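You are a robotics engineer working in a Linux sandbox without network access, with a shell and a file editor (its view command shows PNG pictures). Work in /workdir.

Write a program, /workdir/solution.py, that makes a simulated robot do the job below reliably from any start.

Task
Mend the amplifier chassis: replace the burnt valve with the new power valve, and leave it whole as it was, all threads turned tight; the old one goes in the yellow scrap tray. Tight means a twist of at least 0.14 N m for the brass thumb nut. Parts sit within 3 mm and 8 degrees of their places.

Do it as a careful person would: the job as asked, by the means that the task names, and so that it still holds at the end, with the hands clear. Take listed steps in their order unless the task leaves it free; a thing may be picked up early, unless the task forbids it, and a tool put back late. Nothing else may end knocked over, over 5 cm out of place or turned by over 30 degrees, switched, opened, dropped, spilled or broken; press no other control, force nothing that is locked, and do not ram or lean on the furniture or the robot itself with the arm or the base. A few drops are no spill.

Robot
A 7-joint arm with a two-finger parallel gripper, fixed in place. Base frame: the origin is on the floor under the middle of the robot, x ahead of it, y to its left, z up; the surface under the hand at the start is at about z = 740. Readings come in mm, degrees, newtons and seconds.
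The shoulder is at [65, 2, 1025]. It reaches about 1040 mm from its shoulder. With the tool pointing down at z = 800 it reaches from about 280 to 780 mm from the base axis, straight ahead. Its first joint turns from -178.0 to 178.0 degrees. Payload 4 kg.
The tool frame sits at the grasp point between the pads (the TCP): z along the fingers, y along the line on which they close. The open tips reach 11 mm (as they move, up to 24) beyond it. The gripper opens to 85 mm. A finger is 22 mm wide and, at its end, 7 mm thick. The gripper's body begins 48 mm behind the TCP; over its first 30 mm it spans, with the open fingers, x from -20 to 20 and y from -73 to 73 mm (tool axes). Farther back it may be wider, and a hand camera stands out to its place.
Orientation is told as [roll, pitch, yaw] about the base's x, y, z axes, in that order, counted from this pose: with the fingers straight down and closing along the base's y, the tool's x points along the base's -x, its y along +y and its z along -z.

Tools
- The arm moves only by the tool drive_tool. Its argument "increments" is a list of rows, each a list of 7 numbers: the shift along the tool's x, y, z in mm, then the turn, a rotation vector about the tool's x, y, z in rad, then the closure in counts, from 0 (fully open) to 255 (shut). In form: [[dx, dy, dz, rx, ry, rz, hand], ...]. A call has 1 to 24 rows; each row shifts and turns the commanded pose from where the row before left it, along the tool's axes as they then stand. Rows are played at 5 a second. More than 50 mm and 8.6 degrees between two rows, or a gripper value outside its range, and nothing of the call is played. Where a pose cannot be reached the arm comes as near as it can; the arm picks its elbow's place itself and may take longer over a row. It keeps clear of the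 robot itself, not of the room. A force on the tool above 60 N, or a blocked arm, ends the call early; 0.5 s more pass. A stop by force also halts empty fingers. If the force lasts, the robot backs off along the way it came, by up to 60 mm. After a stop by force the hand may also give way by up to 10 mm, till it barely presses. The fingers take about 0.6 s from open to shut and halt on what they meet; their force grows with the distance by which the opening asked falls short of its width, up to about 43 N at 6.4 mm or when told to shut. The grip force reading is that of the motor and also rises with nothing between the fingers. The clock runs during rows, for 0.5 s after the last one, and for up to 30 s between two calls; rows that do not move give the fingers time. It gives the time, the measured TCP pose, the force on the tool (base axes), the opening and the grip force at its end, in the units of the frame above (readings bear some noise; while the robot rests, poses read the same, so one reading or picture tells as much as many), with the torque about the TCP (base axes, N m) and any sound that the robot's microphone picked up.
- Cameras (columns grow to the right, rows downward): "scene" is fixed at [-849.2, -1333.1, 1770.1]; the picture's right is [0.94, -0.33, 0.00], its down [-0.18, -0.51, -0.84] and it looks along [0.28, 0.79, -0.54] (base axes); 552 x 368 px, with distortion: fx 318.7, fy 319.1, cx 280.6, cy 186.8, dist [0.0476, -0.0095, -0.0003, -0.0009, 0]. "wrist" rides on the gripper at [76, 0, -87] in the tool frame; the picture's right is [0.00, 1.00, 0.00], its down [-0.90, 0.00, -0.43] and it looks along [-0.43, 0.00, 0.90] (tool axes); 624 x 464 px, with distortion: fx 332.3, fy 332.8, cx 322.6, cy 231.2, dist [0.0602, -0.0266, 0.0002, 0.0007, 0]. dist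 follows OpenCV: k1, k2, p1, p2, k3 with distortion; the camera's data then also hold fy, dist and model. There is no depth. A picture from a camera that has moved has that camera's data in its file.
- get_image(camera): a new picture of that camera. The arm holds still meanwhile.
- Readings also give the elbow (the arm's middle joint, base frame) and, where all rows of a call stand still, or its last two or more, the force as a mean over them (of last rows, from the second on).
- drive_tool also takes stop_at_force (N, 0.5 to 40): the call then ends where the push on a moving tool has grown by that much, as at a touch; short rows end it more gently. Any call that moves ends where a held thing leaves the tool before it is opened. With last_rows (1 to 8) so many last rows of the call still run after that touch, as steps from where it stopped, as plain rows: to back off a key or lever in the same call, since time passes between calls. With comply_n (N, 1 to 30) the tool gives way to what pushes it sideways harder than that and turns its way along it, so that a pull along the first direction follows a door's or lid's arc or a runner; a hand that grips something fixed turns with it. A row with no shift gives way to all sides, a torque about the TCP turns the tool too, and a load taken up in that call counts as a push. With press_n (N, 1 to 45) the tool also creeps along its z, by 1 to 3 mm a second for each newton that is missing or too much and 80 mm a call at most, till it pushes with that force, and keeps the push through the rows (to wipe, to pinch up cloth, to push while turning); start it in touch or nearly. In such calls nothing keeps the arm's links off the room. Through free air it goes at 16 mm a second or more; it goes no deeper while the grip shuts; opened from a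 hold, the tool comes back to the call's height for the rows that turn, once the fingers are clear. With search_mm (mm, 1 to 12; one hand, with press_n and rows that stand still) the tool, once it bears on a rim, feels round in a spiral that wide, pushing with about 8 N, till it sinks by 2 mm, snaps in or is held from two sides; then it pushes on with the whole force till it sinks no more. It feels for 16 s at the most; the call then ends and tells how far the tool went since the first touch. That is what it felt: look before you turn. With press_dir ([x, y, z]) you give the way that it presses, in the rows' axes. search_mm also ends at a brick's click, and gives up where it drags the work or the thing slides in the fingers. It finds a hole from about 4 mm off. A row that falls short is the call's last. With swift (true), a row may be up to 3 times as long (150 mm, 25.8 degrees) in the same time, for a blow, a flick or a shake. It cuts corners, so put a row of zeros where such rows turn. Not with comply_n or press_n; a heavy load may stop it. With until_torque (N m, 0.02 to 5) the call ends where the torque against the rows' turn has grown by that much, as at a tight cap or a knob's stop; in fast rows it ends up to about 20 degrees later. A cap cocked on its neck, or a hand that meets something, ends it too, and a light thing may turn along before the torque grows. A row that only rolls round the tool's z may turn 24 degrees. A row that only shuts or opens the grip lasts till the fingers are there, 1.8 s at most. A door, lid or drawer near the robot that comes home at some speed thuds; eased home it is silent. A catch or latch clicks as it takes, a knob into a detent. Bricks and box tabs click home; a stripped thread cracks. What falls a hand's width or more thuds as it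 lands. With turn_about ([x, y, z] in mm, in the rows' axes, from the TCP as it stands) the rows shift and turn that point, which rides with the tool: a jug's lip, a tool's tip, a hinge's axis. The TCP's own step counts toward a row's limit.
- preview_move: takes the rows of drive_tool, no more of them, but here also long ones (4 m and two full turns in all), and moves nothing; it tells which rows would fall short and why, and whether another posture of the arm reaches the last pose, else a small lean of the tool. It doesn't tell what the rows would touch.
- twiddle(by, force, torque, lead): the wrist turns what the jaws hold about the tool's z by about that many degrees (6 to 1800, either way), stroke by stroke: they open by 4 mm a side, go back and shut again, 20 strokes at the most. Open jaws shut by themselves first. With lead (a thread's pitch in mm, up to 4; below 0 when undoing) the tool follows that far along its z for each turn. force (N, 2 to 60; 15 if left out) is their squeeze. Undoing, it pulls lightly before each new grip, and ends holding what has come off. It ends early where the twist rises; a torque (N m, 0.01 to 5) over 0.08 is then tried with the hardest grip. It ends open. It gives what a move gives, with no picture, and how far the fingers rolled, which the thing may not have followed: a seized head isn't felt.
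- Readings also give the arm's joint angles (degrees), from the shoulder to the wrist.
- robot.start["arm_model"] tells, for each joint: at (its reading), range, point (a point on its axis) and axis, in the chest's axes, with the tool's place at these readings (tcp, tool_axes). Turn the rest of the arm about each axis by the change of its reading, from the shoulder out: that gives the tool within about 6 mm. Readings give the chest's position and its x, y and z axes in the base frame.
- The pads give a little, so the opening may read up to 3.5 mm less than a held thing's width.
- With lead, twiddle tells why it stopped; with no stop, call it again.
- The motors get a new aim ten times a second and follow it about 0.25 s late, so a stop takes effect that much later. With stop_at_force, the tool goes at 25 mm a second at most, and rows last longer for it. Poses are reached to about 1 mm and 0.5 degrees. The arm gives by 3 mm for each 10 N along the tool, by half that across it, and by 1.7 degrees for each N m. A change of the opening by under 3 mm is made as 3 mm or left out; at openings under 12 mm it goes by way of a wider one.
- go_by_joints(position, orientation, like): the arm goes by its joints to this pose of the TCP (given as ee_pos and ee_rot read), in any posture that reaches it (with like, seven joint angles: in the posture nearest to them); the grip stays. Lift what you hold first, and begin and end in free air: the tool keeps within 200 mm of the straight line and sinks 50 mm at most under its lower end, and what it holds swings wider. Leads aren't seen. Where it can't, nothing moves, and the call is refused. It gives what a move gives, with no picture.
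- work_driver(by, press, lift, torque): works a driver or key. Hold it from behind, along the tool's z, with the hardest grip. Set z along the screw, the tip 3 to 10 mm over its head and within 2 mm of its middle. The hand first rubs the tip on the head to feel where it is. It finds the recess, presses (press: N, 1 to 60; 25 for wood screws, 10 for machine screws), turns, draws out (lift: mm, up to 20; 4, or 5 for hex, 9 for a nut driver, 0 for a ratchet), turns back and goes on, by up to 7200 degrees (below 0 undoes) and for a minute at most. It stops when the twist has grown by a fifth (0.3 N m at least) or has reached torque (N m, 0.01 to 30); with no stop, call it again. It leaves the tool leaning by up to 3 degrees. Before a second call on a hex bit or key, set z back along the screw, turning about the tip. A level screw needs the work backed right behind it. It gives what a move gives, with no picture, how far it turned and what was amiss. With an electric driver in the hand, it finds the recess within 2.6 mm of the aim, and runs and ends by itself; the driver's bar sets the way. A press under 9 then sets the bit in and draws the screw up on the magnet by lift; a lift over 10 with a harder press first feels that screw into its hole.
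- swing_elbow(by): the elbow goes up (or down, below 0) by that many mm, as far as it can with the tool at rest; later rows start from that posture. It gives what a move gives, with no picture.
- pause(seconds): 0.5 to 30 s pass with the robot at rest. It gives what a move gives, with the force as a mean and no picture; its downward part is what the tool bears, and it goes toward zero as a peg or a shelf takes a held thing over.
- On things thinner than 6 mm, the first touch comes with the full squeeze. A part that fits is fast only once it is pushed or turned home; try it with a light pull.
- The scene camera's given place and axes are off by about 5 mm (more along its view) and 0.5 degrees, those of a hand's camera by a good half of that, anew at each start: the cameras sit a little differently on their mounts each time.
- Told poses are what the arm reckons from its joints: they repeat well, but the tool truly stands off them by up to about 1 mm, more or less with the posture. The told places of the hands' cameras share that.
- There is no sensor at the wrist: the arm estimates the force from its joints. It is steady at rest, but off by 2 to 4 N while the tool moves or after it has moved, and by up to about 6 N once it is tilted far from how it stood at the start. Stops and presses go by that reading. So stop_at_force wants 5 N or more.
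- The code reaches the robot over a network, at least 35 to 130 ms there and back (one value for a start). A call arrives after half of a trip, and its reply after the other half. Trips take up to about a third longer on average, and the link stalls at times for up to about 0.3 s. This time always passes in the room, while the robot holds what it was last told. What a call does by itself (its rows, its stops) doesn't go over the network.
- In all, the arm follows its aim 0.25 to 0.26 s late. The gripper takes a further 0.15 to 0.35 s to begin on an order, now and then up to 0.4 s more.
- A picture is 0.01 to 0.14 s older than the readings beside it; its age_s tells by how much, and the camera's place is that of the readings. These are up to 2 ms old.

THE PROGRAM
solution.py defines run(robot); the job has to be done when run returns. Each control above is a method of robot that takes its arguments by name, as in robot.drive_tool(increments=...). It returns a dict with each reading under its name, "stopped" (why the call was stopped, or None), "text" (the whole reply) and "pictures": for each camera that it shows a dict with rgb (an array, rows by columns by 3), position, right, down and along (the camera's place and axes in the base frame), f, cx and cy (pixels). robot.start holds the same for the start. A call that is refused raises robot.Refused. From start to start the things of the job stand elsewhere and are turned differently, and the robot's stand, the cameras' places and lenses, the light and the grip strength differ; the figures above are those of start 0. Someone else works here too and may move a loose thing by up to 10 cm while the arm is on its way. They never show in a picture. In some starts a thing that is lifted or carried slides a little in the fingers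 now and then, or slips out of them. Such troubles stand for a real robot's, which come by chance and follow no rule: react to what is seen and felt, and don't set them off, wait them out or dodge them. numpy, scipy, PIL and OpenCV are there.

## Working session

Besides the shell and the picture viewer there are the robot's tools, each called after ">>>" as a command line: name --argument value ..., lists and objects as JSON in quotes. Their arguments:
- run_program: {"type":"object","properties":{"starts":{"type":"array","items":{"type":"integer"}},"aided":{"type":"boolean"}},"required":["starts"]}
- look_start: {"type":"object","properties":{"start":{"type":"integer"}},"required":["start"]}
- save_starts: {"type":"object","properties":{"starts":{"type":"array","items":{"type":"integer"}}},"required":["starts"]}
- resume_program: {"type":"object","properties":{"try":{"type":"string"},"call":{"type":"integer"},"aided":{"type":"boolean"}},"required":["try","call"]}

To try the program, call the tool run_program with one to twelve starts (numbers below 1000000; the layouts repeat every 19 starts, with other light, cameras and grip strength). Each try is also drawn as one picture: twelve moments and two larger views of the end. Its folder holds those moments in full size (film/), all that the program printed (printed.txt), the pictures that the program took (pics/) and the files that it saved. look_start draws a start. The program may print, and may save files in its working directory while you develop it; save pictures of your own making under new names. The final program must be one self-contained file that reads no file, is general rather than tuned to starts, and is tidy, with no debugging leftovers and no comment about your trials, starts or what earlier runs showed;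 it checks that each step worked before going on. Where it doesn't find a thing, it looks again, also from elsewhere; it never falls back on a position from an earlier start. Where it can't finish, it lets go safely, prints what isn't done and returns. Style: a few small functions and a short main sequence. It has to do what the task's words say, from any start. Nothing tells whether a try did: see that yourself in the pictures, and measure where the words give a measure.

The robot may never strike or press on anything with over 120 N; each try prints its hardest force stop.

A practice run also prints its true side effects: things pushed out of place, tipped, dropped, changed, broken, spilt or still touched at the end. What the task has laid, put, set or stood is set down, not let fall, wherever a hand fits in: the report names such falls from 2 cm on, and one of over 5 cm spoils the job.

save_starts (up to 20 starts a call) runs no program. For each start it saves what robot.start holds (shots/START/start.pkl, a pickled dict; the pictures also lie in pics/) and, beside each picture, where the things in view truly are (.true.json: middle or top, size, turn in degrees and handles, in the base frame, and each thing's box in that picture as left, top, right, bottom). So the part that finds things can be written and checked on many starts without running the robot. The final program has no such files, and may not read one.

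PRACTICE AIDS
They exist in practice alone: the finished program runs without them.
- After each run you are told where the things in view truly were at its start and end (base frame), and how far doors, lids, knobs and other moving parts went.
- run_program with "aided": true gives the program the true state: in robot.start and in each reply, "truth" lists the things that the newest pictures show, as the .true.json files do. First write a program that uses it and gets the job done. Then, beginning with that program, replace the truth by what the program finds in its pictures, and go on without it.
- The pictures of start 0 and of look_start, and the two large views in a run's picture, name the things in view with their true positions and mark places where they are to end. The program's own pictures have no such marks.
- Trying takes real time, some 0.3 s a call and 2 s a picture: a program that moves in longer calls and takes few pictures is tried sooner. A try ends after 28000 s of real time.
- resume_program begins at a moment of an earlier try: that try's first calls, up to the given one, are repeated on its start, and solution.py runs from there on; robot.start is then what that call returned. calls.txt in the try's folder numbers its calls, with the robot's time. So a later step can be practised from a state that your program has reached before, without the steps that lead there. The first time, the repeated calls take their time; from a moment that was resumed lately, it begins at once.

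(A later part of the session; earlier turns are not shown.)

```bash
cd /workdir; sh() { n=$(grep -n "$2" runs/028_start$1/log.txt | head -1 | cut -d: -f1); echo "== $1"; sed -n "$((n-$3)),$((n+$4))p" runs/028_start$1/log.txt | cut -c1-${5:-330}; }; sh 207 "Trouble" 14 8 420; sh 222 "Trouble" 12 14; sh 227 Trouble 28 6 260
```

```text
== 207
LOCATED right nut chassis [160. -79. -42.] board [ 61. -69.  13.] tilt 0
    t400 W575 grip<plan_grasp<lay_out [466.4, 213.5, 837.0] [0.0, 17.7, -30.1] F [0.1, -1.2, -0.6] Tz -0.08 w 34.6 q [4, 44, -23, 89, 2, 59, 125] 
    t401 W577 grip<plan_grasp<reach_for [466.4, 213.5, 837.0] [0.0, 17.7, -30.1] F [0.3, -1.2, -0.6] Tz -0.08 w 58.3 q [4, 44, -23, 89, 2, 59, 125] 
    t402 W578 move<go_up<travel [465.8, 213.1, 955.3] [0.1, 17.6, -30.1] F [-1.1, -0.4, -0.5] Tz -0.19 w 58.3 q [3, 35, -26, 80, 0, 76, 123] 
    t404 W579 move<travel<reach_for [385.8, 410.1, 952.3] [0.2, -0.1, -50.3] F [0.1, -1.1, -0.1] Tz -0.01 w 58.3 q [42, 34, -15, 77, 9, 68, 70] 
    t405 W580 move<travel<reach_for [385.2, 409.9, 946.1] [0.3, -0.1, -50.3] F [0.3, -0.4, 0.3] Tz 0.05 w 58.3 q [42, 34, -15, 78, 9, 67, 70] 
  [look 27] reach_for<take<remove_guard
    t406 W582 move<settle<reach_for [385.2, 408.7, 929.8] [0.2, -0.1, -50.3] F [-0.7, -0.1, -0.3] Tz 0.12 w 58.3 q [42, 35, -15, 80, 10, 65, 70] 
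    t407 W582 by_joints<settle<reach_for [385.4, 408.9, 929.4] [0.3, 0.0, -50.3] F [-0.7, 0.1, 0.0] Tz 0.13 w 58.3 q [42, 35, -15, 80, 10, 65, 70] 
  [look 28] reach_for<take<remove_guard
    t410 W585 move<reach_for<take [385.2, 409.1, 891.1] [0.2, -0.1, -50.3] F [-0.4, -1.1, 0.4] Tz 0.02 w 58.3 q [42, 37, -15, 83, 11, 59, 69] 
    t412 W588 grip<take<remove_guard [385.8, 409.7, 891.4] [-0.1, -0.1, -50.3] F [0.1, -1.7, -0.5] Tz -0.01 w 46.1 q [42, 38, -15, 83, 11, 60, 69] 
    t413 W591 move<lift<take [385.6, 409.5, 916.5] [-0.1, -0.1, -50.3] F [0.5, 0.0, -2.6] Tz -0.05 w 46.1 q [42, 36, -15, 81, 10, 64, 70] 
    t417 W598 move<travel<hover [354.4, 384.1, 879.7] [3.5, 0.7, -49.8] F [12.5, 10.7, 2.6] Tz -0.01 w 47.2 q [41, 32, -16, 96, 12, 48, 67] stops so far: 1, the hardest at 60 N | stopped in row 5: the force on the tool passed its limit at 60 N (the readings are from after the stop); the commanded pose is now the measured one
PRINT Trouble: the arm fell short of its pose.
    t419 W602 move<go_up<travel [348.8, 379.3, 952.3] [3.1, 0.5, -49.7] F [0.0, -0.3, -2.0] Tz -0.06 w 47.5 q [40, 26, -18, 91, 9, 60, 69] stops so far: 1, the hardest at 60 N
    t420 W604 move<travel<view_of [385.6, 364.1, 1029.1] [0.1, 17.6, -90.0] F [-0.1, 0.0, -2.1] Tz -0.03 w 47.5 q [28, 18, -14, 91, -9, 59, 51] stops so far: 1, the hardest at 60 N
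  [look 29] view_of<lookouts<find<find_chassis
    t430 W619 by_joints<swing<travel [346.0, 433.2, 1175.8] [0.1, 17.6, 150.2] F [0.6, -1.0, -2.3] Tz 0.2 w 47.5 q [67, 31, 2, 42, 16, 107, -90] stops so far: 1, the hardest at 60 N
  [look 30] view_of<lookouts<find<find_chassis
    t442 W637 by_joints<swing<travel [305.3, 431.3, 1169.7] [0.3, -2.4, -15.3] F [0.1, -0.7, -2.4] Tz -0.03 w 47.5 q [52, 27, -19, 48, 11, 104, 97] stops so far: 1, the hardest at 60 N
  [look 31] view_of<lookouts<find<find_chassis
    t450 W653 by_joints<swing<travel [362.4, 370.2, 1259.9] [0.0, 17.5, -120.0] F [-0.9, -0.6, -1.7] Tz 0.07 w 47.5 q [34, 14, -22, 53, 3, 95, 6] stops so far: 1, the hardest at 60 N
== 222
    t714 W1102 by_joints<<genexpr><by_joints [340.2, -466.7, 1003.7] [-0.2, -44.9, -52.4] F [0.1, 0.0, -1.1] Tz 0.1 w 28.1 q [-6, 28, 79, 120, 90, -41, 89] 
    t716 W1104 move<travel<hover [339.8, -467.5, 911.3] [-0.2, -44.8, -52.4] F [-0.1, -0.8, 0.1] Tz 0.24 w 28.1 q [-16, 41, 70, 127, 66, -50, 109] 
  [look 53] check_load<plug_in<fit_spare
    t717 W1107 move<settle<touch_down [338.5, -469.6, 884.4] [0.3, -45.5, -51.9] F [0.9, 0.4, -0.2] Tz 0.07 w 27.6 q [-19, 46, 67, 129, 60, -55, 115] 
    t718 W1109 by_joints<settle<touch_down [338.9, -469.7, 884.8] [0.4, -45.6, -52.0] F [1.5, 0.1, 1.4] Tz -0.03 w 27.6 q [-20, 45, 66, 129, 59, -54, 115] 
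    t720 W1113 move<touch_down<plug_in [339.4, -470.2, 877.2] [0.4, -46.1, -52.0] F [1.0, -1.5, 1.4] Tz 0.07 w 27.6 q [-20, 47, 65, 129, 57, -56, 117] stopped in row 8: the force on the tool changed by as much as was asked; the commanded pose now lies on the row's line, as far along as the tool got
    t722 W1117 press<push_home<plug_in [340.8, -472.3, 875.0] [0.8, -48.0, -51.5] F [0.1, 1.0, 31.2] Tz 0.35 w 27.6 q [-22, 48, 65, 130, 54, -59, 120] 
    t723 W1119 by_joints<press<push_home [340.7, -472.2, 875.9] [0.7, -48.0, -51.5] F [0.4, -2.4, 3.2] Tz 0.07 w 27.6 q [-23, 47, 63, 130, 53, -57, 121] 
    t725 W1123 press<push_home<plug_in [345.0, -477.0, 871.3] [1.5, -50.6, -51.5] F [1.8, 0.1, 37.9] Tz 0.27 w 27.6 q [-24, 50, 61, 131, 49, -62, 124] 
    t726 W1125 by_joints<press<push_home [345.5, -477.1, 872.1] [1.5, -50.6, -51.1] F [-0.2, -2.7, 1.5] Tz 0.36 w 27.6 q [-25, 49, 61, 131, 49, -62, 125] 
    t729 W1129 move<plug_in<fit_spare [345.3, -476.9, 906.5] [1.7, -50.4, -51.1] F [0.3, -0.4, -0.4] Tz 0.05 w 27.6 q [-23, 43, 63, 130, 56, -57, 121] 
  [look 54] check_load<plug_in<fit_spare
PRINT Trouble: the new valve is not seen in the fingers.
    t731 W1134 move<go_up<travel [345.9, -477.0, 1003.9] [1.7, -50.4, -51.2] F [0.0, -1.3, -1.3] Tz 0.13 w 27.6 q [-14, 26, 70, 123, 77, -42, 105] 
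    t734 W1138 by_joints<<genexpr><by_joints [295.0, -565.4, 1044.3] [35.8, -47.3, -114.6] F [-1.1, -0.8, -1.0] Tz 0.26 w 27.6 q [-24, 22, 54, 116, 57, -18, 83] 
    t737 W1142 by_joints<<genexpr><by_joints [253.5, -588.0, 1042.7] [48.5, -20.1, -158.0] F [-1.2, -0.9, 0.4] Tz 0.27 w 27.6 q [-37, 20, 34, 108, 41, 6, 57] 
    t742 W1149 by_joints<<genexpr><by_joints [336.1, -426.3, 1028.6] [0.1, 17.4, 135.3] F [0.5, -0.2, 1.0] Tz 0.05 w 27.6 q [-57, 16, 3, 92, -6, 54, 19] 
  [look 55] view_of<lookouts<find<find_chassis
    t746 W1157 by_joints<<genexpr><by_joints [289.0, -618.1, 1011.6] [23.0, -9.8, -175.6] F [0.9, 0.1, 0.6] Tz 0.2 w 27.1 q [-59, 37, 3, 65, 17, 60, 62] 
    t749 W1162 by_joints<<genexpr><by_joints [212.3, -776.1, 1003.0] [0.3, -45.6, -129.1] F [-0.6, 0.3, 0.0] Tz 0.26 w 27.1 q [-63, 57, 2, 37, 41, 67, 105] 
    t750 W1165 move<travel<hover [212.7, -775.8, 868.9] [0.4, -45.7, -129.2] F [0.8, -0.7, 1.1] Tz 0.1 w 27.1 q [-62, 64, 5, 48, 45, 54, 91] 
  [look 56] check_load<stand_in_block<put_by
    t754 W1173 move<go_up<travel [212.4, -775.5, 1003.4] [0.3, -45.6, -129.1] F [0.3, -0.6, 0.4] Tz 0.03 w 27.1 q [-63, 57, 2, 37, 41, 67, 105] 
    t758 W1178 by_joints<<genexpr><by_joints [209.2, -718.2, 897.3] [10.7, -0.7, -162.1] F [0.5, -1.1, -0.1] Tz -0.05 w 27.1 q [-78, 59, 0, 36, -1, 73, 96] 
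    t761 W1182 by_joints<<genexpr><by_joints [239.8, -726.8, 959.1] [0.0, 44.2, 167.2] F [-0.1, 0.7, -0.3] Tz -0.05 w 27.1 q [-92, 61, 0, 37, -44, 76, 88] 
    t762 W1184 move<travel<hover [239.6, -728.0, 808.3] [0.3, 44.3, 167.4] F [-0.1, -0.5, 0.9] Tz 0.04 w 27.1 q [-93, 70, -3, 45, -45, 63, 101] 
    t764 W1188 move<put_down<park [240.2, -727.2, 783.3] [0.0, 44.1, 167.2] F [0.1, -0.2, 1.0] Tz 0.1 w 27.1 q [-93, 72, -3, 45, -46, 62, 102] stopped in row 9: the force on the tool changed by as much as was asked; the commanded pose now lies on the row's line, as far along as the tool got
== 227
    t540 W751 grip<take<fit_spare [243.2, -669.7, 834.4] [0.2, -24.9, -122.1] F [2.1, 1.5, 2.0] Tz 0.0 w 27.5 q [-64, 54, 2, 66, 24, 48, 109] 
    t542 W754 move<lift<take [243.0, -669.5, 859.5] [0.2, -24.9, -122.1] F [1.8, 1.5, 2.9] Tz -0.05 w 27.5 q [-65, 52, 2, 64, 24, 51, 110] 
    t544 W756 move<go_up<travel [243.0, -669.6, 1014.0] [0.2, -24.8, -122.1] F [0.8, -0.4, 2.5] Tz -0.08 w 27.5 q [-66, 45, 0, 49, 21, 72, 119] 
    t548 W763 by_joints<<genexpr><by_joints [281.8, -628.1, 1010.2] [20.1, -0.7, 170.1] F [2.5, -0.1, 1.7] Tz -0.1 w 27.5 q [-64, 39, 1, 59, 12, 65, 52] 
    t552 W768 by_joints<<genexpr><by_joints [317.2, -581.4, 1009.5] [-0.5, 18.6, 100.6] F [2.3, 1.1, 2.3] Tz -0.19 w 27.5 q [-63, 33, 2, 69, 3, 58, -16] 
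    t560 W778 by_joints<<genexpr><by_joints [362.3, -484.5, 1014.9] [0.4, -24.8, -43.1] F [0.0, 1.6, 1.0] Tz -0.06 w 27.5 q [-60, 21, 2, 90, -13, 45, -152] 
    t561 W780 move<travel<hover [362.7, -484.8, 923.2] [0.5, -24.8, -43.1] F [-0.5, 4.4, 0.4] Tz -0.16 w 27.5 q [-61, 28, 1, 99, -18, 30, -146] 
  [look 41] check_load<plug_in<fit_spare
    t563 W787 move<settle<touch_down [362.9, -483.8, 895.3] [0.6, -25.6, -43.5] F [1.0, 2.3, 0.5] Tz -0.07 w 27.3 q [-64, 30, -2, 102, -18, 24, -145] 
    t564 W788 by_joints<settle<touch_down [362.8, -483.9, 895.6] [0.6, -25.5, -43.6] F [0.6, 2.6, 0.1] Tz -0.03 w 27.3 q [-65, 30, -4, 102, -16, 24, -147] 
    t566 W791 move<touch_down<plug_in [362.6, -484.2, 888.2] [0.5, -25.6, -43.5] F [-1.2, 2.9, 3.9] Tz -0.08 w 27.3 q [-65, 31, -4, 102, -16, 22, -146] stopped in row 7: the force on the tool changed by as much as was asked; the commanded pose now lies on the 
    t568 W795 press<push_home<plug_in [365.1, -486.8, 882.6] [0.5, -26.7, -44.1] F [-1.3, 6.2, 27.9] Tz -0.41 w 27.3 q [-66, 32, -4, 103, -18, 20, -145] 
    t569 W797 by_joints<press<push_home [365.0, -486.9, 883.1] [0.7, -26.8, -44.6] F [-0.1, 2.3, 2.3] Tz -0.45 w 27.3 q [-64, 31, -2, 103, -21, 20, -143] 
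    t571 W802 press<push_home<plug_in [367.9, -490.5, 879.1] [0.5, -28.6, -44.2] F [-2.6, 9.5, 38.3] Tz -0.34 w 27.5 q [-66, 32, -4, 104, -23, 17, -140] 
    t572 W805 by_joints<press<push_home [368.1, -490.5, 880.0] [0.5, -28.8, -44.3] F [-0.9, 3.8, 3.2] Tz -0.29 w 27.5 q [-65, 32, -3, 105, -26, 17, -137] 
  [look 42] check_load<plug_in<fit_spare
    t574 W810 move<settle<plug_in [366.3, -488.6, 881.2] [0.6, -27.7, -44.9] F [4.5, -1.8, -1.1] Tz -0.46 w 27.3 q [-63, 31, -1, 104, -26, 19, -138] 
    t575 W812 by_joints<settle<plug_in [366.3, -488.5, 881.3] [0.6, -27.7, -44.9] F [3.9, -1.4, -1.0] Tz -0.46 w 27.3 q [-62, 31, 1, 104, -28, 19, -136] 
    t577 W814 grip<release<plug_in [366.3, -488.6, 881.4] [0.6, -27.7, -45.1] F [-1.0, 4.3, 0.7] Tz -0.23 w 36.0 q [-61, 31, 1, 104, -28, 19, -136] 
    t578 W815 move<draw_back<release [345.9, -469.6, 930.5] [0.7, -26.3, -44.3] F [-0.4, 0.5, -0.4] Tz -0.06 w 36.0 q [-59, 24, 5, 104, -25, 28, -139] 
    t579 W816 move<go_up<travel [345.9, -469.0, 959.9] [0.7, -26.3, -44.3] F [-0.5, 0.4, 0.2] Tz -0.05 w 36.0 q [-57, 22, 8, 102, -23, 33, -141] 
    t595 W827 by_joints<swing<travel [358.5, -456.7, 961.0] [0.1, -22.5, -75.3] F [0.6, 1.5, -1.1] Tz -0.06 w 36.0 q [-52, 23, -1, 98, 14, 38, 146] 
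  [look 43] view_of<find_in_socket<locate<locate
    t608 W839 by_joints<swing<travel [334.1, -488.2, 961.7] [-0.3, -22.5, 0.0] F [-0.6, 1.4, -0.7] Tz -0.1 w 36.0 q [-71, 32, 2, 82, -26, 60, -95] 
  [look 44] view_of<find_in_socket<locate<locate
    t611 W844 move<travel<view_of [334.0, -470.9, 960.6] [-0.1, -22.5, -30.1] F [0.5, 3.3, -0.2] Tz -0.23 w 36.0 q [-59, 24, 11, 96, -27, 44, -123] 
  [look 45] view_of<find_stripe<locate<locate
LOCATED new valve chassis [29.  2. 10.] board [-8. 12. 65.] tilt 4
PRINT Trouble: the new valve is not home in its socket.
    t615 W849 by_joints<swing<travel [415.4, -432.3, 1028.5] [-0.2, 17.6, 45.0] F [1.6, 2.5, 1.9] Tz 0.08 w 36.0 q [-41, 35, 0, 62, 17, 83, -96] 
  [look 46] view_of<lookouts<find<find_chassis
    t618 W853 grip [415.4, -432.4, 1029.6] [-0.2, 17.6, 44.9] F [1.3, 2.4, 1.8] Tz 0.04 w 59.2 q [-41, 35, 0, 61, 17, 83, -96] 
    t630 W863 by_joints<swing<travel [367.3, -482.9, 955.0] [0.0, -22.3, -90.2] F [1.8, 2.0, 2.2] Tz -0.04 w 59.2 q [-51, 28, -2, 90, 21, 45, 126] 
    t631 W864 move<travel<view_of [367.4, -483.1, 928.8] [0.0, -22.4, -90.2] F [2.4, 2.3, 3.2] Tz -0.07 w 59.2 q [-50, 30, -1, 92, 22, 41, 124] 
  [look 47] view_of<find_in_socket<locate<locate
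```

```bash
cd /workdir; sh() { n=$(grep -n "$2" runs/028_start$1/log.txt | head -1 | cut -d: -f1); echo "== $1"; sed -n "$((n-$3)),$((n+$4))p" runs/028_start$1/log.txt | cut -c1-${5:-330}; }; sh 223 "Trouble" 10 10 200; sh 224 "Trouble" 10 10 200; sed -n 301,308p runs/028_start202/log.txt | cut -c1-500
```

```text
== 223
    t559 W897 move<travel<view_of [474.6, 28.4, 911.6] [0.0, 17.5, 59.9] F [-2.9, -1.6, -0.8] Tz 0.19 w 36.0 q [12, 30, 0, 93, 13, 68, -140] 
  [look 46] view_of<lookouts<find_lying<locate
LOCATED guard chassis [-171.  -72.  -38.] board [-199.  -50.   17.] tilt 0
    t563 W902 grip<plan_grasp<lay_out [474.6, 28.4, 911.6] [0.0, 17.4, 59.9] F [-2.5, -1.8, -0.4] Tz 0.19 w 59.2 q [12, 30, 0, 94, 13, 67, -140] 
    t564 W903 grip<plan_grasp<reach_for [474.6, 28.4, 911.6] [0.0, 17.4, 59.9] F [-2.5, -1.7, -0.4] Tz 0.2 w 59.2 q [12, 30, 0, 94, 13, 67, -140] 
    t565 W904 move<travel<reach_for [451.7, -12.6, 829.5] [-0.2, 0.2, 60.0] F [-0.1, -0.9, -0.9] Tz 0.19 w 59.2 q [-5, 29, -5, 114, 4, 36, -122] 
  [look 47] reach_for<take<fit_guard
    t566 W907 move<settle<reach_for [452.4, -12.4, 813.0] [-0.2, 0.2, 60.0] F [-1.2, -1.1, -2.0] Tz 0.13 w 59.2 q [-6, 31, -6, 115, 6, 33, -124] 
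    t567 W908 by_joints<settle<reach_for [452.2, -12.8, 812.8] [-0.2, 0.2, 60.0] F [-1.4, -1.0, -1.9] Tz 0.12 w 59.2 q [-6, 31, -6, 115, 6, 33, -124] 
  [look 48] reach_for<take<fit_guard
PRINT Trouble: the guard is not where it should be.
    t570 W911 move<travel<view_of [487.6, -148.4, 1030.1] [0.1, 17.2, 90.1] F [-0.9, -0.2, -1.7] Tz 0.16 w 59.2 q [-11, 18, -5, 89, 19, 71, -89] 
  [look 49] view_of<lookouts<find<find_chassis
    t572 W915 grip [487.6, -148.2, 1029.5] [0.1, 17.5, 90.1] F [-0.9, -0.5, -2.0] Tz 0.2 w 59.2 q [-11, 18, -5, 89, 20, 70, -90] 
    t574 W917 move<travel<view_of [451.0, 33.3, 910.8] [0.2, 17.7, 90.1] F [-1.5, 0.1, -2.0] Tz 0.29 w 59.2 q [10, 24, -9, 105, 24, 58, -124] 
  [look 50] view_of<lookouts<find_lying<locate
LOCATED guard chassis [-172.  -71.  -38.] board [-200.  -49.   17.] tilt 0
    t577 W923 grip<plan_grasp<lay_out [451.5, 33.4, 911.5] [0.1, 17.5, 90.1] F [-0.8, 0.4, -2.0] Tz 0.22 w 59.2 q [10, 24, -9, 105, 24, 58, -124] 
    t578 W924 grip<plan_grasp<reach_for [451.5, 33.4, 911.5] [0.1, 17.5, 90.1] F [-0.9, 0.3, -2.0] Tz 0.23 w 59.2 q [10, 24, -9, 105, 24, 58, -124] 
    t580 W926 move<travel<reach_for [452.3, -12.0, 828.8] [0.1, 0.2, 60.1] F [-1.2, -0.3, -0.8] Tz 0.17 w 59.2 q [-8, 30, -9, 113, 7, 37, -125] 
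  [look 51] reach_for<take<fit_guard
== 224
    t506 W808 move<travel<view_of [637.2, 98.8, 912.1] [-0.1, 17.3, 74.9] F [-0.5, 1.1, -0.6] Tz 0.09 w 37.6 q [26, 51, 21, 55, -1, 83, -115] 
  [look 42] view_of<lookouts<find_lying<locate
LOCATED guard chassis [ 141. -123.  -38.] board [ 79. -10.  17.] tilt 0
    t510 W814 grip<plan_grasp<lay_out [636.8, 99.3, 911.3] [0.0, 17.5, 74.9] F [0.8, 0.6, -0.3] Tz 0.08 w 58.4 q [26, 51, 21, 54, -1, 83, -116] 
    t511 W814 grip<plan_grasp<reach_for [636.8, 99.3, 911.2] [0.0, 17.5, 74.9] F [0.8, 0.6, -0.4] Tz 0.08 w 58.4 q [26, 51, 21, 54, -1, 83, -116] 
    t513 W816 move<travel<reach_for [625.2, 55.0, 829.3] [0.0, 0.1, 121.4] F [0.4, 0.0, 0.1] Tz 0.04 w 58.4 q [6, 46, 1, 77, 0, 56, -63] 
  [look 43] reach_for<take<fit_guard
    t514 W819 move<settle<reach_for [629.8, 55.6, 812.4] [0.1, 0.0, 120.8] F [-0.2, -1.1, 1.7] Tz 0.17 w 58.4 q [6, 48, 1, 76, -1, 54, -63] 
    t515 W819 by_joints<settle<reach_for [630.2, 55.8, 812.8] [0.0, 0.0, 120.8] F [-0.1, -1.4, 1.2] Tz 0.1 w 58.4 q [6, 48, 1, 76, -1, 54, -63] 
  [look 44] reach_for<take<fit_guard
PRINT Trouble: the guard is not where it should be.
    t518 W824 move<travel<view_of [562.2, 253.5, 1029.5] [0.1, 17.4, 165.2] F [0.1, -0.2, 0.1] Tz 0.03 w 58.4 q [31, 27, -3, 76, 16, 65, -54] 
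  [look 45] view_of<lookouts<find<find_chassis
    t520 W828 grip [562.4, 253.0, 1029.4] [-0.1, 17.3, 165.1] F [0.7, -0.6, 0.3] Tz 0.0 w 58.4 q [31, 27, -3, 76, 16, 65, -54] 
    t522 W830 move<travel<view_of [592.6, 87.0, 911.1] [0.1, 17.4, 135.0] F [0.1, 0.9, 0.4] Tz -0.01 w 58.4 q [22, 32, 7, 90, 14, 49, -70] 
  [look 46] view_of<lookouts<find_lying<locate
LOCATED guard chassis [157. -98. -38.] board [72. 19. 17.] tilt 0
    t525 W835 grip<plan_grasp<lay_out [592.7, 86.9, 911.6] [0.2, 17.5, 135.2] F [0.1, 0.9, 0.3] Tz 0.03 w 58.4 q [22, 32, 7, 90, 15, 49, -70] 
    t526 W836 grip<plan_grasp<reach_for [592.7, 86.9, 911.6] [0.2, 17.5, 135.2] F [0.1, 0.9, 0.5] Tz 0.03 w 58.4 q [22, 32, 7, 90, 15, 49, -70] 
    t527 W837 move<travel<reach_for [654.0, 62.2, 829.1] [0.1, -0.1, 122.9] F [0.1, 0.3, 0.3] Tz 0.19 w 58.4 q [6, 50, 1, 69, -1, 60, -62] 
  [look 47] reach_for<take<fit_guard
    t800 W1118 move<travel<view_of [330.9, 431.3, 1029.7] [-0.2, 17.3, -29.9] F [0.8, 1.2, 0.6] Tz 0.07 w 0.0 q [43, 30, -7, 70, -13, 82, 102] 
  [look 56] view_of<lookouts<find<find_chassis
    t807 W1125 by_joints<<genexpr><by_joints [187.5, 399.6, 1108.8] [11.0, -1.0, -87.4] F [1.5, 0.3, 0.7] Tz -0.03 w 0.0 q [77, 13, -3, 81, 11, 84, 10] 
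    t808 W1126 by_joints<<genexpr><by_joints [185.9, 387.2, 1159.1] [12.5, 5.8, -87.3] F [1.9, -0.3, 1.5] Tz 0.07 w 0.0 q [76, 6, -4, 80, 11, 84, 11] 
    t810 W1127 by_joints<<genexpr><by_joints [184.9, 378.4, 1183.6] [13.6, 8.9, -87.2] F [2.3, 1.0, 1.4] Tz -0.05 w 0.0 q [76, 2, -4, 80, 11, 85, 11] 
    t815 W1130 move<swing<travel [144.9, 363.6, 1204.4] [9.8, 28.1, -122.8] F [3.2, 1.0, 1.0] Tz 0.05 w 0.0 q [-9, 9, -117, 88, 36, 85, -52] out of reach, approached as far as the arm can: row 6 (row 6: the arm would meet the robot's body; short by 4.0 mm and 4.0 degrees)
    t816 W1131 move<travel<view_of [144.5, 363.6, 1204.4] [9.9, 28.6, -123.1] F [2.9, 1.0, 1.1] Tz 0.06 w 0.0 q [-9, 9, -117, 88, 37, 85, -53] out of reach, approached as far as the arm can: row 1 (row 1: the arm would meet the robot's body; short by 7.0 mm and 6.0 degrees)
    t820 W1135 move<travel<view_of [389.5, 247.3, 836.4] [-0.3, 17.6, -75.1] F [0.2, 0.7, 2.2] Tz 0.02 w 0.0 q [-20, 78, -97, 113, 72, 74, 11] 
```

```bash
cd /workdir; wc -l src/*.py; cat src/10_base.py src/20_hand.py src/25_parts.py
```

```text
  131 src/10_base.py
  128 src/20_hand.py
  197 src/25_parts.py
  269 src/30_view.py
  262 src/40_arm.py
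  243 src/50_find.py
  257 src/60_handle.py
  322 src/70_job.py
 1809 total
"""Replace the burnt valve of the amplifier chassis and close it up again.

Lengths are in mm and angles in degrees. A pose is a 4 x 4 matrix in the base frame.
"""
from contextlib import suppress
from dataclasses import dataclass
from functools import lru_cache, partial
from itertools import islice, product, takewhile
from operator import itemgetter

import cv2
import numpy as np
from scipy.optimize import least_squares
from scipy.spatial.transform import Rotation


class Failed(Exception):
    """A step that could not be done."""


class Missing(Failed):
    """A thing that is not to be found, or not to be reached where it lies."""


class Blocked(Failed):
    """A place to which the arm has no way."""


# ---------------------------------------------------------------- geometry

def shift(x=0.0, y=0.0, z=0.0):
    pose = np.eye(4)
    pose[:3, 3] = x, y, z
    return pose


def turn(axis, degrees):
    i, j = {"x": (1, 2), "y": (2, 0), "z": (0, 1)}[axis]
    c, s = np.cos(np.radians(degrees)), np.sin(np.radians(degrees))
    pose = np.eye(4)
    pose[i, i], pose[i, j], pose[j, i], pose[j, j] = c, -s, s, c
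    return pose


def flat(x, y, yaw=0.0, z=0.0):
    return shift(x, y, z) @ turn("z", yaw)


def twist(six):
    """The pose of a shift and a rotation vector."""
    pose = shift(*six[:3])
    pose[:3, :3] = Rotation.from_rotvec(six[3:], degrees=True).as_matrix()
    return pose


inv = np.linalg.inv
norm = np.linalg.norm
cost_of = itemgetter(0)


def unit(vectors):
    return vectors / (norm(vectors, axis=-1, keepdims=True) + 1e-9)


def dot(a, b):
    return np.sum(a * b, axis=-1)


def cross(a, b):
    return a[..., [1, 2, 0]] * b[..., [2, 0, 1]] - a[..., [2, 0, 1]] * b[..., [1, 2, 0]]


def place(pose, points):
    return np.asarray(points, float) @ pose[:3, :3].T + pose[:3, 3]


def wrap(degrees):
    return (degrees + 180) % 360 - 180


def bearing(vector):
    return np.degrees(np.arctan2(vector[1], vector[0]))


def yaw_of(pose):
    return bearing(pose[:2, 0])


def tilt_of(pose):
    return np.degrees(np.arccos(np.clip(pose[2, 2], -1, 1)))


def raised(pose, by):
    return shift(z=by) @ pose


def nudged(pose, six):
    """The pose shifted along and turned about the base's axes, as laid through its origin."""
    return shift(*pose[:3, 3]) @ twist(six) @ shift(*-pose[:3, 3]) @ pose


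def facing(pose, yaw):
    """The pose, or the same turned half round, whichever has its x nearer to the yaw."""
    return pose if abs(wrap(yaw_of(pose) - yaw)) <= 90 else pose @ turn("z", 180)


def gap(a, b):
    """Distance and angle between two poses."""
    step = inv(a) @ b
    return norm(step[:3, 3]), np.degrees(Rotation.from_matrix(step[:3, :3]).magnitude())


def between(a, b, part):
    step = inv(a) @ b
    return a @ twist(part * np.r_[step[:3, 3], Rotation.from_matrix(step[:3, :3]).as_rotvec(degrees=True)])


def circle(x, y, z, radius, count=36):
    angle = np.linspace(0, 2 * np.pi, count + 1)
    return np.c_[x + radius * np.cos(angle), y + radius * np.sin(angle), np.full(count + 1, z)]


def line(a, b, count=12):
    return np.linspace(a, b, count + 1)


def rectangle(x, y, z, length, width, count=12):
    """The four sides of a rectangle without their corners."""
    a, b, c, d = length / 2, width / 2, length / 2 - 4, width / 2 - 4
    return ([line((x - c, y + s, z), (x + c, y + s, z), count) for s in (-b, b)]
            + [line((x + s, y - d, z), (x + s, y + d, z), count) for s in (-a, a)])


# ---------------------------------------------------------------- the robot's shape and reach

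DOWN = turn("y", 180)
SHOULDER = np.array([60.0, 0.0, 1025.0])
UPPER_ARM, FOREARM, HAND = 420.7, 314.4, 309.5
JOINT_LOW = np.array([-175, -126, -175, 2, -175, -117, -175])
JOINT_HIGH = np.array([175, 126, 175, 145, 175, 117, 175])
MAST_HEAD = np.array([-10.0, 185.0, 1535.0])
CAMERA = shift(76, 0, -87) @ turn("y", -25.5)
OPEN = 85.3


def fingertip(opening):
    """How far the fingers reach beyond the TCP."""
    return np.sqrt(57.15 ** 2 - (opening / 2 - 5.2) ** 2) - 32.5


def finger_boxes(opening):
    """Pad, finger and links of both sides as (low, high) corners in the tool frame."""
    y, z = opening / 2, fingertip(opening)
    right = [((-11, y, z - 38), (11, y + 7.5, z)),
             ((-9, y + 6, z - 38), (9, y + 14, z - 14)),
             ((-14, y + 3, z - 52), (14, y + 16, z - 37)),
             ((-14, y + 3, z - 72), (14, y + 33, z - 44)),
             ((-20, y + 1, z - 72), (20, y + 14, z - 45))]
    return right + [((a[0], -b[1], a[2]), (b[0], -a[1], b[2])) for a, b in right]


def box_points(low, high, pitch):
    """Points all over the surface of a box."""
    axes = [np.linspace(a, b, int(np.ceil((b - a) / pitch)) + 1) for a, b in zip(low, high)]
    grid = np.stack(np.meshgrid(*axes), -1).reshape(-1, 3)
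    return grid[((grid == low) | (grid == high)).any(axis=1)]


@lru_cache(maxsize=None)
def hand_points(opening):
    """The surface of fingers, gripper body, camera and wrist in the tool frame."""
    bulk = [((-20, -68, -100), (20, 68, -48)), ((30, -32, -135), (102, 32, -76))]
    rings = [circle(0, 0, z, 40 if z > -140 else 50, 16) for z in range(-78, -370, -24)]
    return np.vstack([box_points(low, high, 6) for low, high in finger_boxes(opening)]
                     + [box_points(low, high, 16) for low, high in bulk] + rings)


def joint_angles(poses, swings):
    """Joint angles [swing, pose, joint] with the elbow swung aside from upright; NaN where out of reach."""
    poses, (_, y, z) = np.asarray(poses), np.eye(3)
    tool_y, tool_z = poses[:, :3, 1], poses[:, :3, 2]
    wrist = poses[:, :3, 3] - HAND * tool_z - SHOULDER
    far, out = norm(wrist, axis=1, keepdims=True), unit(wrist)
    along = (UPPER_ARM ** 2 - FOREARM ** 2 + far ** 2) / (2 * far)
    aside = np.sqrt(np.where(along < UPPER_ARM, UPPER_ARM ** 2 - along ** 2, np.nan))
    up = unit(z - out[:, 2:] * out)
    swing = np.radians(swings)[:, None, None]
    elbow = along * out + aside * (np.cos(swing) * up + np.sin(swing) * cross(out, up))
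    upper, fore = unit(elbow), unit(wrist - elbow)
    axis4 = unit(cross(upper, fore))
    axis2, axis6 = (axis * np.where(dot(axis, axis4) < 0, -1, 1)[..., None]
                    for axis in (unit(cross(z, upper)), unit(cross(fore, tool_z))))
    turns = ((y, axis2, z), (z, upper, axis2), (axis2, axis4, -upper), (upper, fore, axis4),
             (axis4, axis6, -fore), (fore, tool_z, axis6), (axis6, -tool_y, -tool_z))
    return np.degrees(np.stack([np.arctan2(dot(cross(a, b), axis), dot(a, b)) for a, b, axis in turns], -1))


def tool_pose(q):
    return (shift(*SHOULDER) @ turn("z", q[0]) @ turn("y", q[1]) @ turn("z", -q[2]) @ shift(z=UPPER_ARM)
            @ turn("y", q[3]) @ turn("z", -q[4]) @ shift(z=FOREARM)
            @ turn("y", q[5]) @ turn("z", 180 - q[6]) @ shift(z=HAND))


def mast_room(q):
    """How far the elbow keeps off the head of the robot's mast."""
    side, lean = np.radians(q[..., 0]), np.radians(q[..., 1])
    upper = np.stack([np.sin(lean) * np.cos(side), np.sin(lean) * np.sin(side), np.cos(lean)], -1)
    return norm(SHOULDER + UPPER_ARM * upper - MAST_HEAD, axis=-1) - 180


def posture(poses):
    """The least strained way through neighbouring poses: its strain (inf if none) and its joint angles."""
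    swings = np.arange(-40, 41, 10)
    q = joint_angles(poses, swings)
    margin = np.nan_to_num(np.minimum(q - JOINT_LOW, JOINT_HIGH - q)).min(axis=1)
    jump = np.nan_to_num(np.abs(np.diff(q, axis=1, prepend=q[:, :1]))).max(axis=(1, 2))
    bend, room = (np.nan_to_num(values).min(axis=1) for values in (np.abs(q[..., 5]), mast_room(q)))
    strain = (np.abs(swings) / 25 + np.sum(np.clip(1 - margin / 30, 0, 1) ** 2, axis=1) * 4
              + np.clip(1 - bend / 20, 0, 1) * 2 + np.clip(1 - room / 40, 0, 1) * 2)
    strain[(margin.min(axis=1) < 6) | (jump > 50) | (room < 0)] = np.inf
    return strain.min(), q[np.argmin(strain)]


def steps_between(a, b, length=25, angle=8):
    far, turned = gap(a, b)
    count = max(1, int(np.ceil(max(far / length, turned / angle))))
    return [between(a, b, i / count) for i in range(count + 1)]


def corner_distance(a, b):
    return np.where((a > 0) & (b > 0), np.hypot(a, b), np.maximum(a, b))


@dataclass
class Solid:
    """An upright obstacle: a rectangle around the pose, grown by a radius, up to a height."""
    pose: np.ndarray
    half: tuple
    top: float
    radius: float = 0.0

    def aside(self, points):
        x, y = np.abs((points[:, :2] - self.pose[:2, 3]) @ self.pose[:2, :2]).T
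        return corner_distance(x - self.half[0], y - self.half[1]) - self.radius

    def distance(self, points):
        return corner_distance(self.aside(points), points[:, 2] - self.top)


def clearance(pose, points, solids):
    """The least distance, counted up to 40 mm, from points that ride with the pose to the solids."""
    points, least = place(pose, points), 40.0
    points = np.asfortranarray(points[points[:, 2] < max((solid.top for solid in solids), default=0) + least])
    low, high = points.min(axis=0, initial=np.inf), points.max(axis=0, initial=-np.inf)
    for solid in solids:
        x, y, span = *solid.pose[:2, 3], sum(solid.half) + solid.radius + least
        if low[2] < solid.top + least and max(low[0] - x, x - high[0], low[1] - y, y - high[1]) < span:
            least = solid.distance(points).min(initial=least)
    return least


# ---------------------------------------------------------------- the things of the job

TABLE, MAT, BLOCK_TOP, TRAY_FLOOR, TRAY_RIM = 740.0, 750.0, 766.5, 754.0, 774.0
PLATE, SOCKET_TOP, GUARD_TOP, STUD_TOP = 805.0, 810.0, 893.0, 908.0
GUARD_HEIGHT, NUT_HEIGHT = 17.0, 13.0
NUT_TOP = GUARD_TOP + NUT_HEIGHT
SOCKET_X = 28.0
STUDS = {"left nut": -70.0, "right nut": 70.0}
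BLOCK_ON_BOARD = shift(205, 60, BLOCK_TOP - MAT)
CLEAR_HEIGHT = STUD_TOP + 25
BACK = shift(z=-55)
PITCH, THREAD, SWING, TIGHT = 1.0, 6.3, 239.0, 0.25

# Board and chassis have x to the right and y to the back; the chassis has its origin between the studs.
# Nut and guard have their origin in their top face. A valve has it under its base, z up, the stripe toward -y.
LYING = turn("y", 92) @ shift(z=-31)
PIN_HOLES = place(turn("z", 22.5), circle(0, 0, 0, 8.7, 8)[:8])
USUAL = {"guard": np.eye(4), "nut": np.eye(4), "valve": LYING}
RESTING = {"guard": GUARD_HEIGHT, "nut": NUT_HEIGHT, "valve": 15.1}
WIDTH = {"guard": 46, "nut": 21, "valve": 28}
OPENING = {"guard": 59, "nut": 34, "valve": 36}
GRIP_HEIGHT = {"guard": 7, "nut": 13}
POINTS = {"guard": box_points((-84, -23, -GUARD_HEIGHT), (84, 23, 0), 12),
          "nut": np.vstack([circle(0, 0, z, r, 16) for z, r in ((0, 10.8), (-9, 10.8), (-NUT_HEIGHT, 6.5))]),
          "valve": np.vstack([circle(0, 0, z, r, 12) for z, r in
                              ((-14, 4), (-10, 10), (0, 15.4), (21, 15.4), (35, 14), (50, 14), (64, 14), (76, 5))])}


def kind_of(name):
    return name.split()[-1]


def is_upright(pose):
    return tilt_of(pose) < 45


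def askew(name, pose):
    """By how much a thing is tilted from the way it usually lies."""
    return abs(tilt_of(pose) - tilt_of(USUAL[kind_of(name)]))


def lowest(name, pose):
    return place(pose, POINTS[kind_of(name)])[:, 2].min()


def board_solids(board):
    """The mat, and the leaflet that leans back behind it."""
    leaflet = [Solid(board @ shift(12, 275 + 19 * i), (225, 105), 780 + 33 * i) for i in range(8)]
    return [Solid(board, (303, 148), MAT), *leaflet]


def block_solids(block):
    return [Solid(block, (23, 23), BLOCK_TOP, 3)]


def chassis_solids(chassis):
    """Body, transformers, lamp and knobs; cans, posts and studs."""
    boxes = [(0, 30, (130, 70), PLATE), (-86, 72, (38, 29), 867), (90, 72, (33, 28), 862),
             (-100, -42, (7, 2.5), 790), *[(x, -48, (9, 7.5), 792) for x in (-50, -8, 34)]]
    rounds = [(-14, 72, 863, 17.5), (30, 72, 857, 11.5),
              *[(x, 0, top, radius) for x in STUDS.values() for top, radius in ((GUARD_TOP, 5.5), (STUD_TOP, 3.5))]]
    return ([Solid(chassis @ shift(x, y), half, top) for x, y, half, top in boxes]
            + [Solid(chassis @ shift(x, y), (0, 0), top, radius) for x, y, top, radius in rounds])


def tray_solids(tray):
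    return ([Solid(tray, (65, 50), TRAY_FLOOR)]
            + [Solid(tray @ shift(x=x), (2, 50), TRAY_RIM) for x in (-63, 63)]
            + [Solid(tray @ shift(y=y), (65, 2), TRAY_RIM) for y in (-48, 48)])


def part_solids(kind, radius, pose):
    """The ground plan of a part that lies anyhow, with its corners rounded."""
    points = place(pose, POINTS[kind])
    middle, size, yaw = cv2.minAreaRect(np.float32(points[:, :2]))
    return [Solid(flat(*middle, yaw), np.maximum(np.array(size) / 2 - radius, 0), points[:, 2].max(), radius)]


class Bench(dict):
    """The poses of the things, by name, as last seen or left."""
    shapes = {"board": board_solids, "block": block_solids, "tray": tray_solids, "chassis": chassis_solids,
              "guard": partial(part_solids, "guard", 0), "nut": partial(part_solids, "nut", 11),
              "valve": partial(part_solids, "valve", 15.5)}

    def solids(self, but=None):
        return [Solid(np.eye(4), (2000, 2000), TABLE)] + [
            solid for name, pose in self.items() if name != but for solid in self.shapes[kind_of(name)](pose)]

    def things(self, but=None, floor=TRAY_FLOOR):
        """The solids that stand over the floors."""
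        return [solid for solid in self.solids(but) if solid.top > floor]

    def buried(self, starts, ends, but=None):
        """For straight lines, the length that lies within things."""
        points = np.linspace(starts, ends, 41)[1:]
        inside = np.any([solid.distance(points.reshape(-1, 3)) < -1 for solid in self.solids(but)], axis=0)
        return inside.reshape(points.shape[:-1]).mean(axis=0) * norm(points[-1] - starts, axis=-1)

    def rest(self, name, pose, below=np.inf):
        """A part's pose let straight down, or up, onto whatever is lower than that height."""
        points = place(pose, POINTS[kind_of(name)])
        return raised(pose, max(np.max(solid.top - points[solid.aside(points) < 0, 2], initial=-np.inf)
                                for solid in self.solids(name) if solid.top < max(below, TABLE + 1)))

    def bears(self, name, pose):
        """Whether a part could rest at this pose, neither in the air nor sunk into something."""
        return abs(clearance(pose, POINTS[kind_of(name)], self.solids(name))) < 9

    def on_chassis(self, x, height):
        return self["chassis"] @ shift(x, 0, height - PLATE)

    def seat(self, name):
        """Where a part sits on the chassis; for a valve, the socket beside the good one."""
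        if kind_of(name) == "valve":
            good = place(inv(self["chassis"]), self["good valve"][:3, 3])
            return self.on_chassis(-SOCKET_X * np.sign(good[0]), SOCKET_TOP)
        return self.on_chassis(0, GUARD_TOP) if name == "guard" else self.on_chassis(STUDS[name], NUT_TOP)

    def is_mounted(self, name):
        """Whether a part is on its seat, the new valve the right way round, or a nut at least on its stud."""
        off = inv(self.seat(name)) @ self[name]
        return (norm(off[:2, 3]) < 4 and abs(off[2, 3]) < (THREAD + 3 if name in STUDS else 4) and tilt_of(off) < 10
                and (name != "new valve" or abs(yaw_of(off)) < 8))


def pieces(*curves):
    """An outline: the curves cut into straight pieces [piece, end, axis]."""
    return np.vstack([np.stack([curve[:-1], curve[1:]], axis=1) for curve in curves])


def unhidden(outline, eye, inside):
    """The pieces of an outline that the eye sees past the body for which inside(x, y, z) holds."""
    middles = outline.mean(axis=1)
    rays = middles + unit(eye - middles) * np.arange(1.0, 40.0)[:, None, None]
    return outline[~inside(*rays.T).any(axis=1)]


def flanks(eye, radius, low, high, count=6):
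    """The two lines that bound an upright cylinder for the eye."""
    angle = np.degrees(np.arccos(radius / max(norm(eye[:2]), 1.05 * radius)))
    return [place(turn("z", bearing(eye) + side), line((radius, 0, low), (radius, 0, high), count))
            for side in (-angle, angle)]


def nut_outline(eye):
    """Head, collar and bore."""
    outline = pieces(circle(0, 0, 0, 10.8), circle(0, 0, -9, 10.8), circle(0, 0, -NUT_HEIGHT, 6.5, 20),
                     circle(0, 0, 0, 3.2, 12), circle(0, 0, -NUT_HEIGHT, 3.2, 12),
                     *flanks(eye, 10.8, -8.5, -0.5, 4), *flanks(eye, 6.5, -12.5, -9.5, 2))
    return unhidden(outline, eye, lambda x, y, z: (np.hypot(x, y) < np.where(z > -8.9, 10.6, 6.3))
                    & (np.abs(z + NUT_HEIGHT / 2) < 6.4))


def guard_outline(eye):
    """A channel of thin sheet with slots and two holes in its face, which don't show from the side."""
    face = 0 if eye[2] > 0 else -1.6
    slots = [line((x + side, -12, face), (x + side, 12, face), 2) for x in range(-45, 46, 10) for side in (-2, 2)]
    holes = [circle(x, 0, face, 3.4, 10) for x in STUDS.values()]
    ends = [line((x, -19, face), (x, 19, face), 8) for x in (-84, 84)]
    walls = [place(shift(y=y) @ turn("x", 90), side) for y in (-23, 23) for side in rectangle(0, -8.5, 0, 168, 17)]
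    outline = pieces(*ends, *walls, *(slots + holes if abs(eye[2]) > norm(eye) / 3 else []))
    return unhidden(outline, eye, lambda x, y, z: (np.abs(x) < 83.5) & (np.abs(y) < 22.5) & (np.abs(z + 8.5) < 8.4)
                    & ((z > -1.5) | (np.abs(y) > 21)))


def socket_outline(eye):
    return pieces(circle(0, 0, 0, 3.9, 16), *[circle(x, y, 0, 1.35, 6) for x, y, _ in PIN_HOLES])


def chassis_outline(eye):
    """The edges of the plate that the transformers don't hide, and the tops of the two cans."""
    return pieces(line((-126, -40, 0), (126, -40, 0), 30), line((-40, 100, 0), (50, 100, 0), 8),
                  *[line((x, -36, 0), (x, 45, 0), 14) for x in (-130, 130)],
                  circle(-14, 72, 58, 15.4, 20), circle(30, 72, 52, 9.4, 12))


def block_outline(eye):
    return pieces(*rectangle(0, 0, 0, 52, 52, 8), circle(0, 0, 0, 10.6, 24))


def valve_outline(eye, burnt=False):
    """Base, dome and mica discs of a valve; a burnt one shows its glass instead of the discs."""
    far = norm(eye[:2])
    angle = np.linspace(-1, 1, 13)[:, None]

    def arc(radius, z, span):
        return radius * (np.cos(angle * span) * (1, 0, 0) + np.sin(angle * span) * (0, 1, 0)) + (0, 0, z)

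    sight = np.array([far, 0, (eye[2] - 64.2) * 13.7 / 11.9])
    toward, near = unit(sight), 13.7 / norm(sight)
    rim = np.cos(angle * 1.57) * (-toward[2], 0, toward[0]) + np.sin(angle * 1.57) * (0, 1, 0)
    dome = (near * toward + np.sqrt(1 - near ** 2) * rim) * (13.7, 13.7, 11.9) + (0, 0, 64.2)
    glass = flanks((far, 0), 13.8, 26, 58) if burnt else [arc(12.3, 28.5, 0.8), arc(12.3, 58, 0.8)]
    outline = pieces(*flanks((far, 0), 15.3, 2, 19), arc(15.3, 0.1, 1.3), arc(15.3, 20.3, 1.3), *glass, dome)
    return place(turn("z", bearing(eye)), outline)
```

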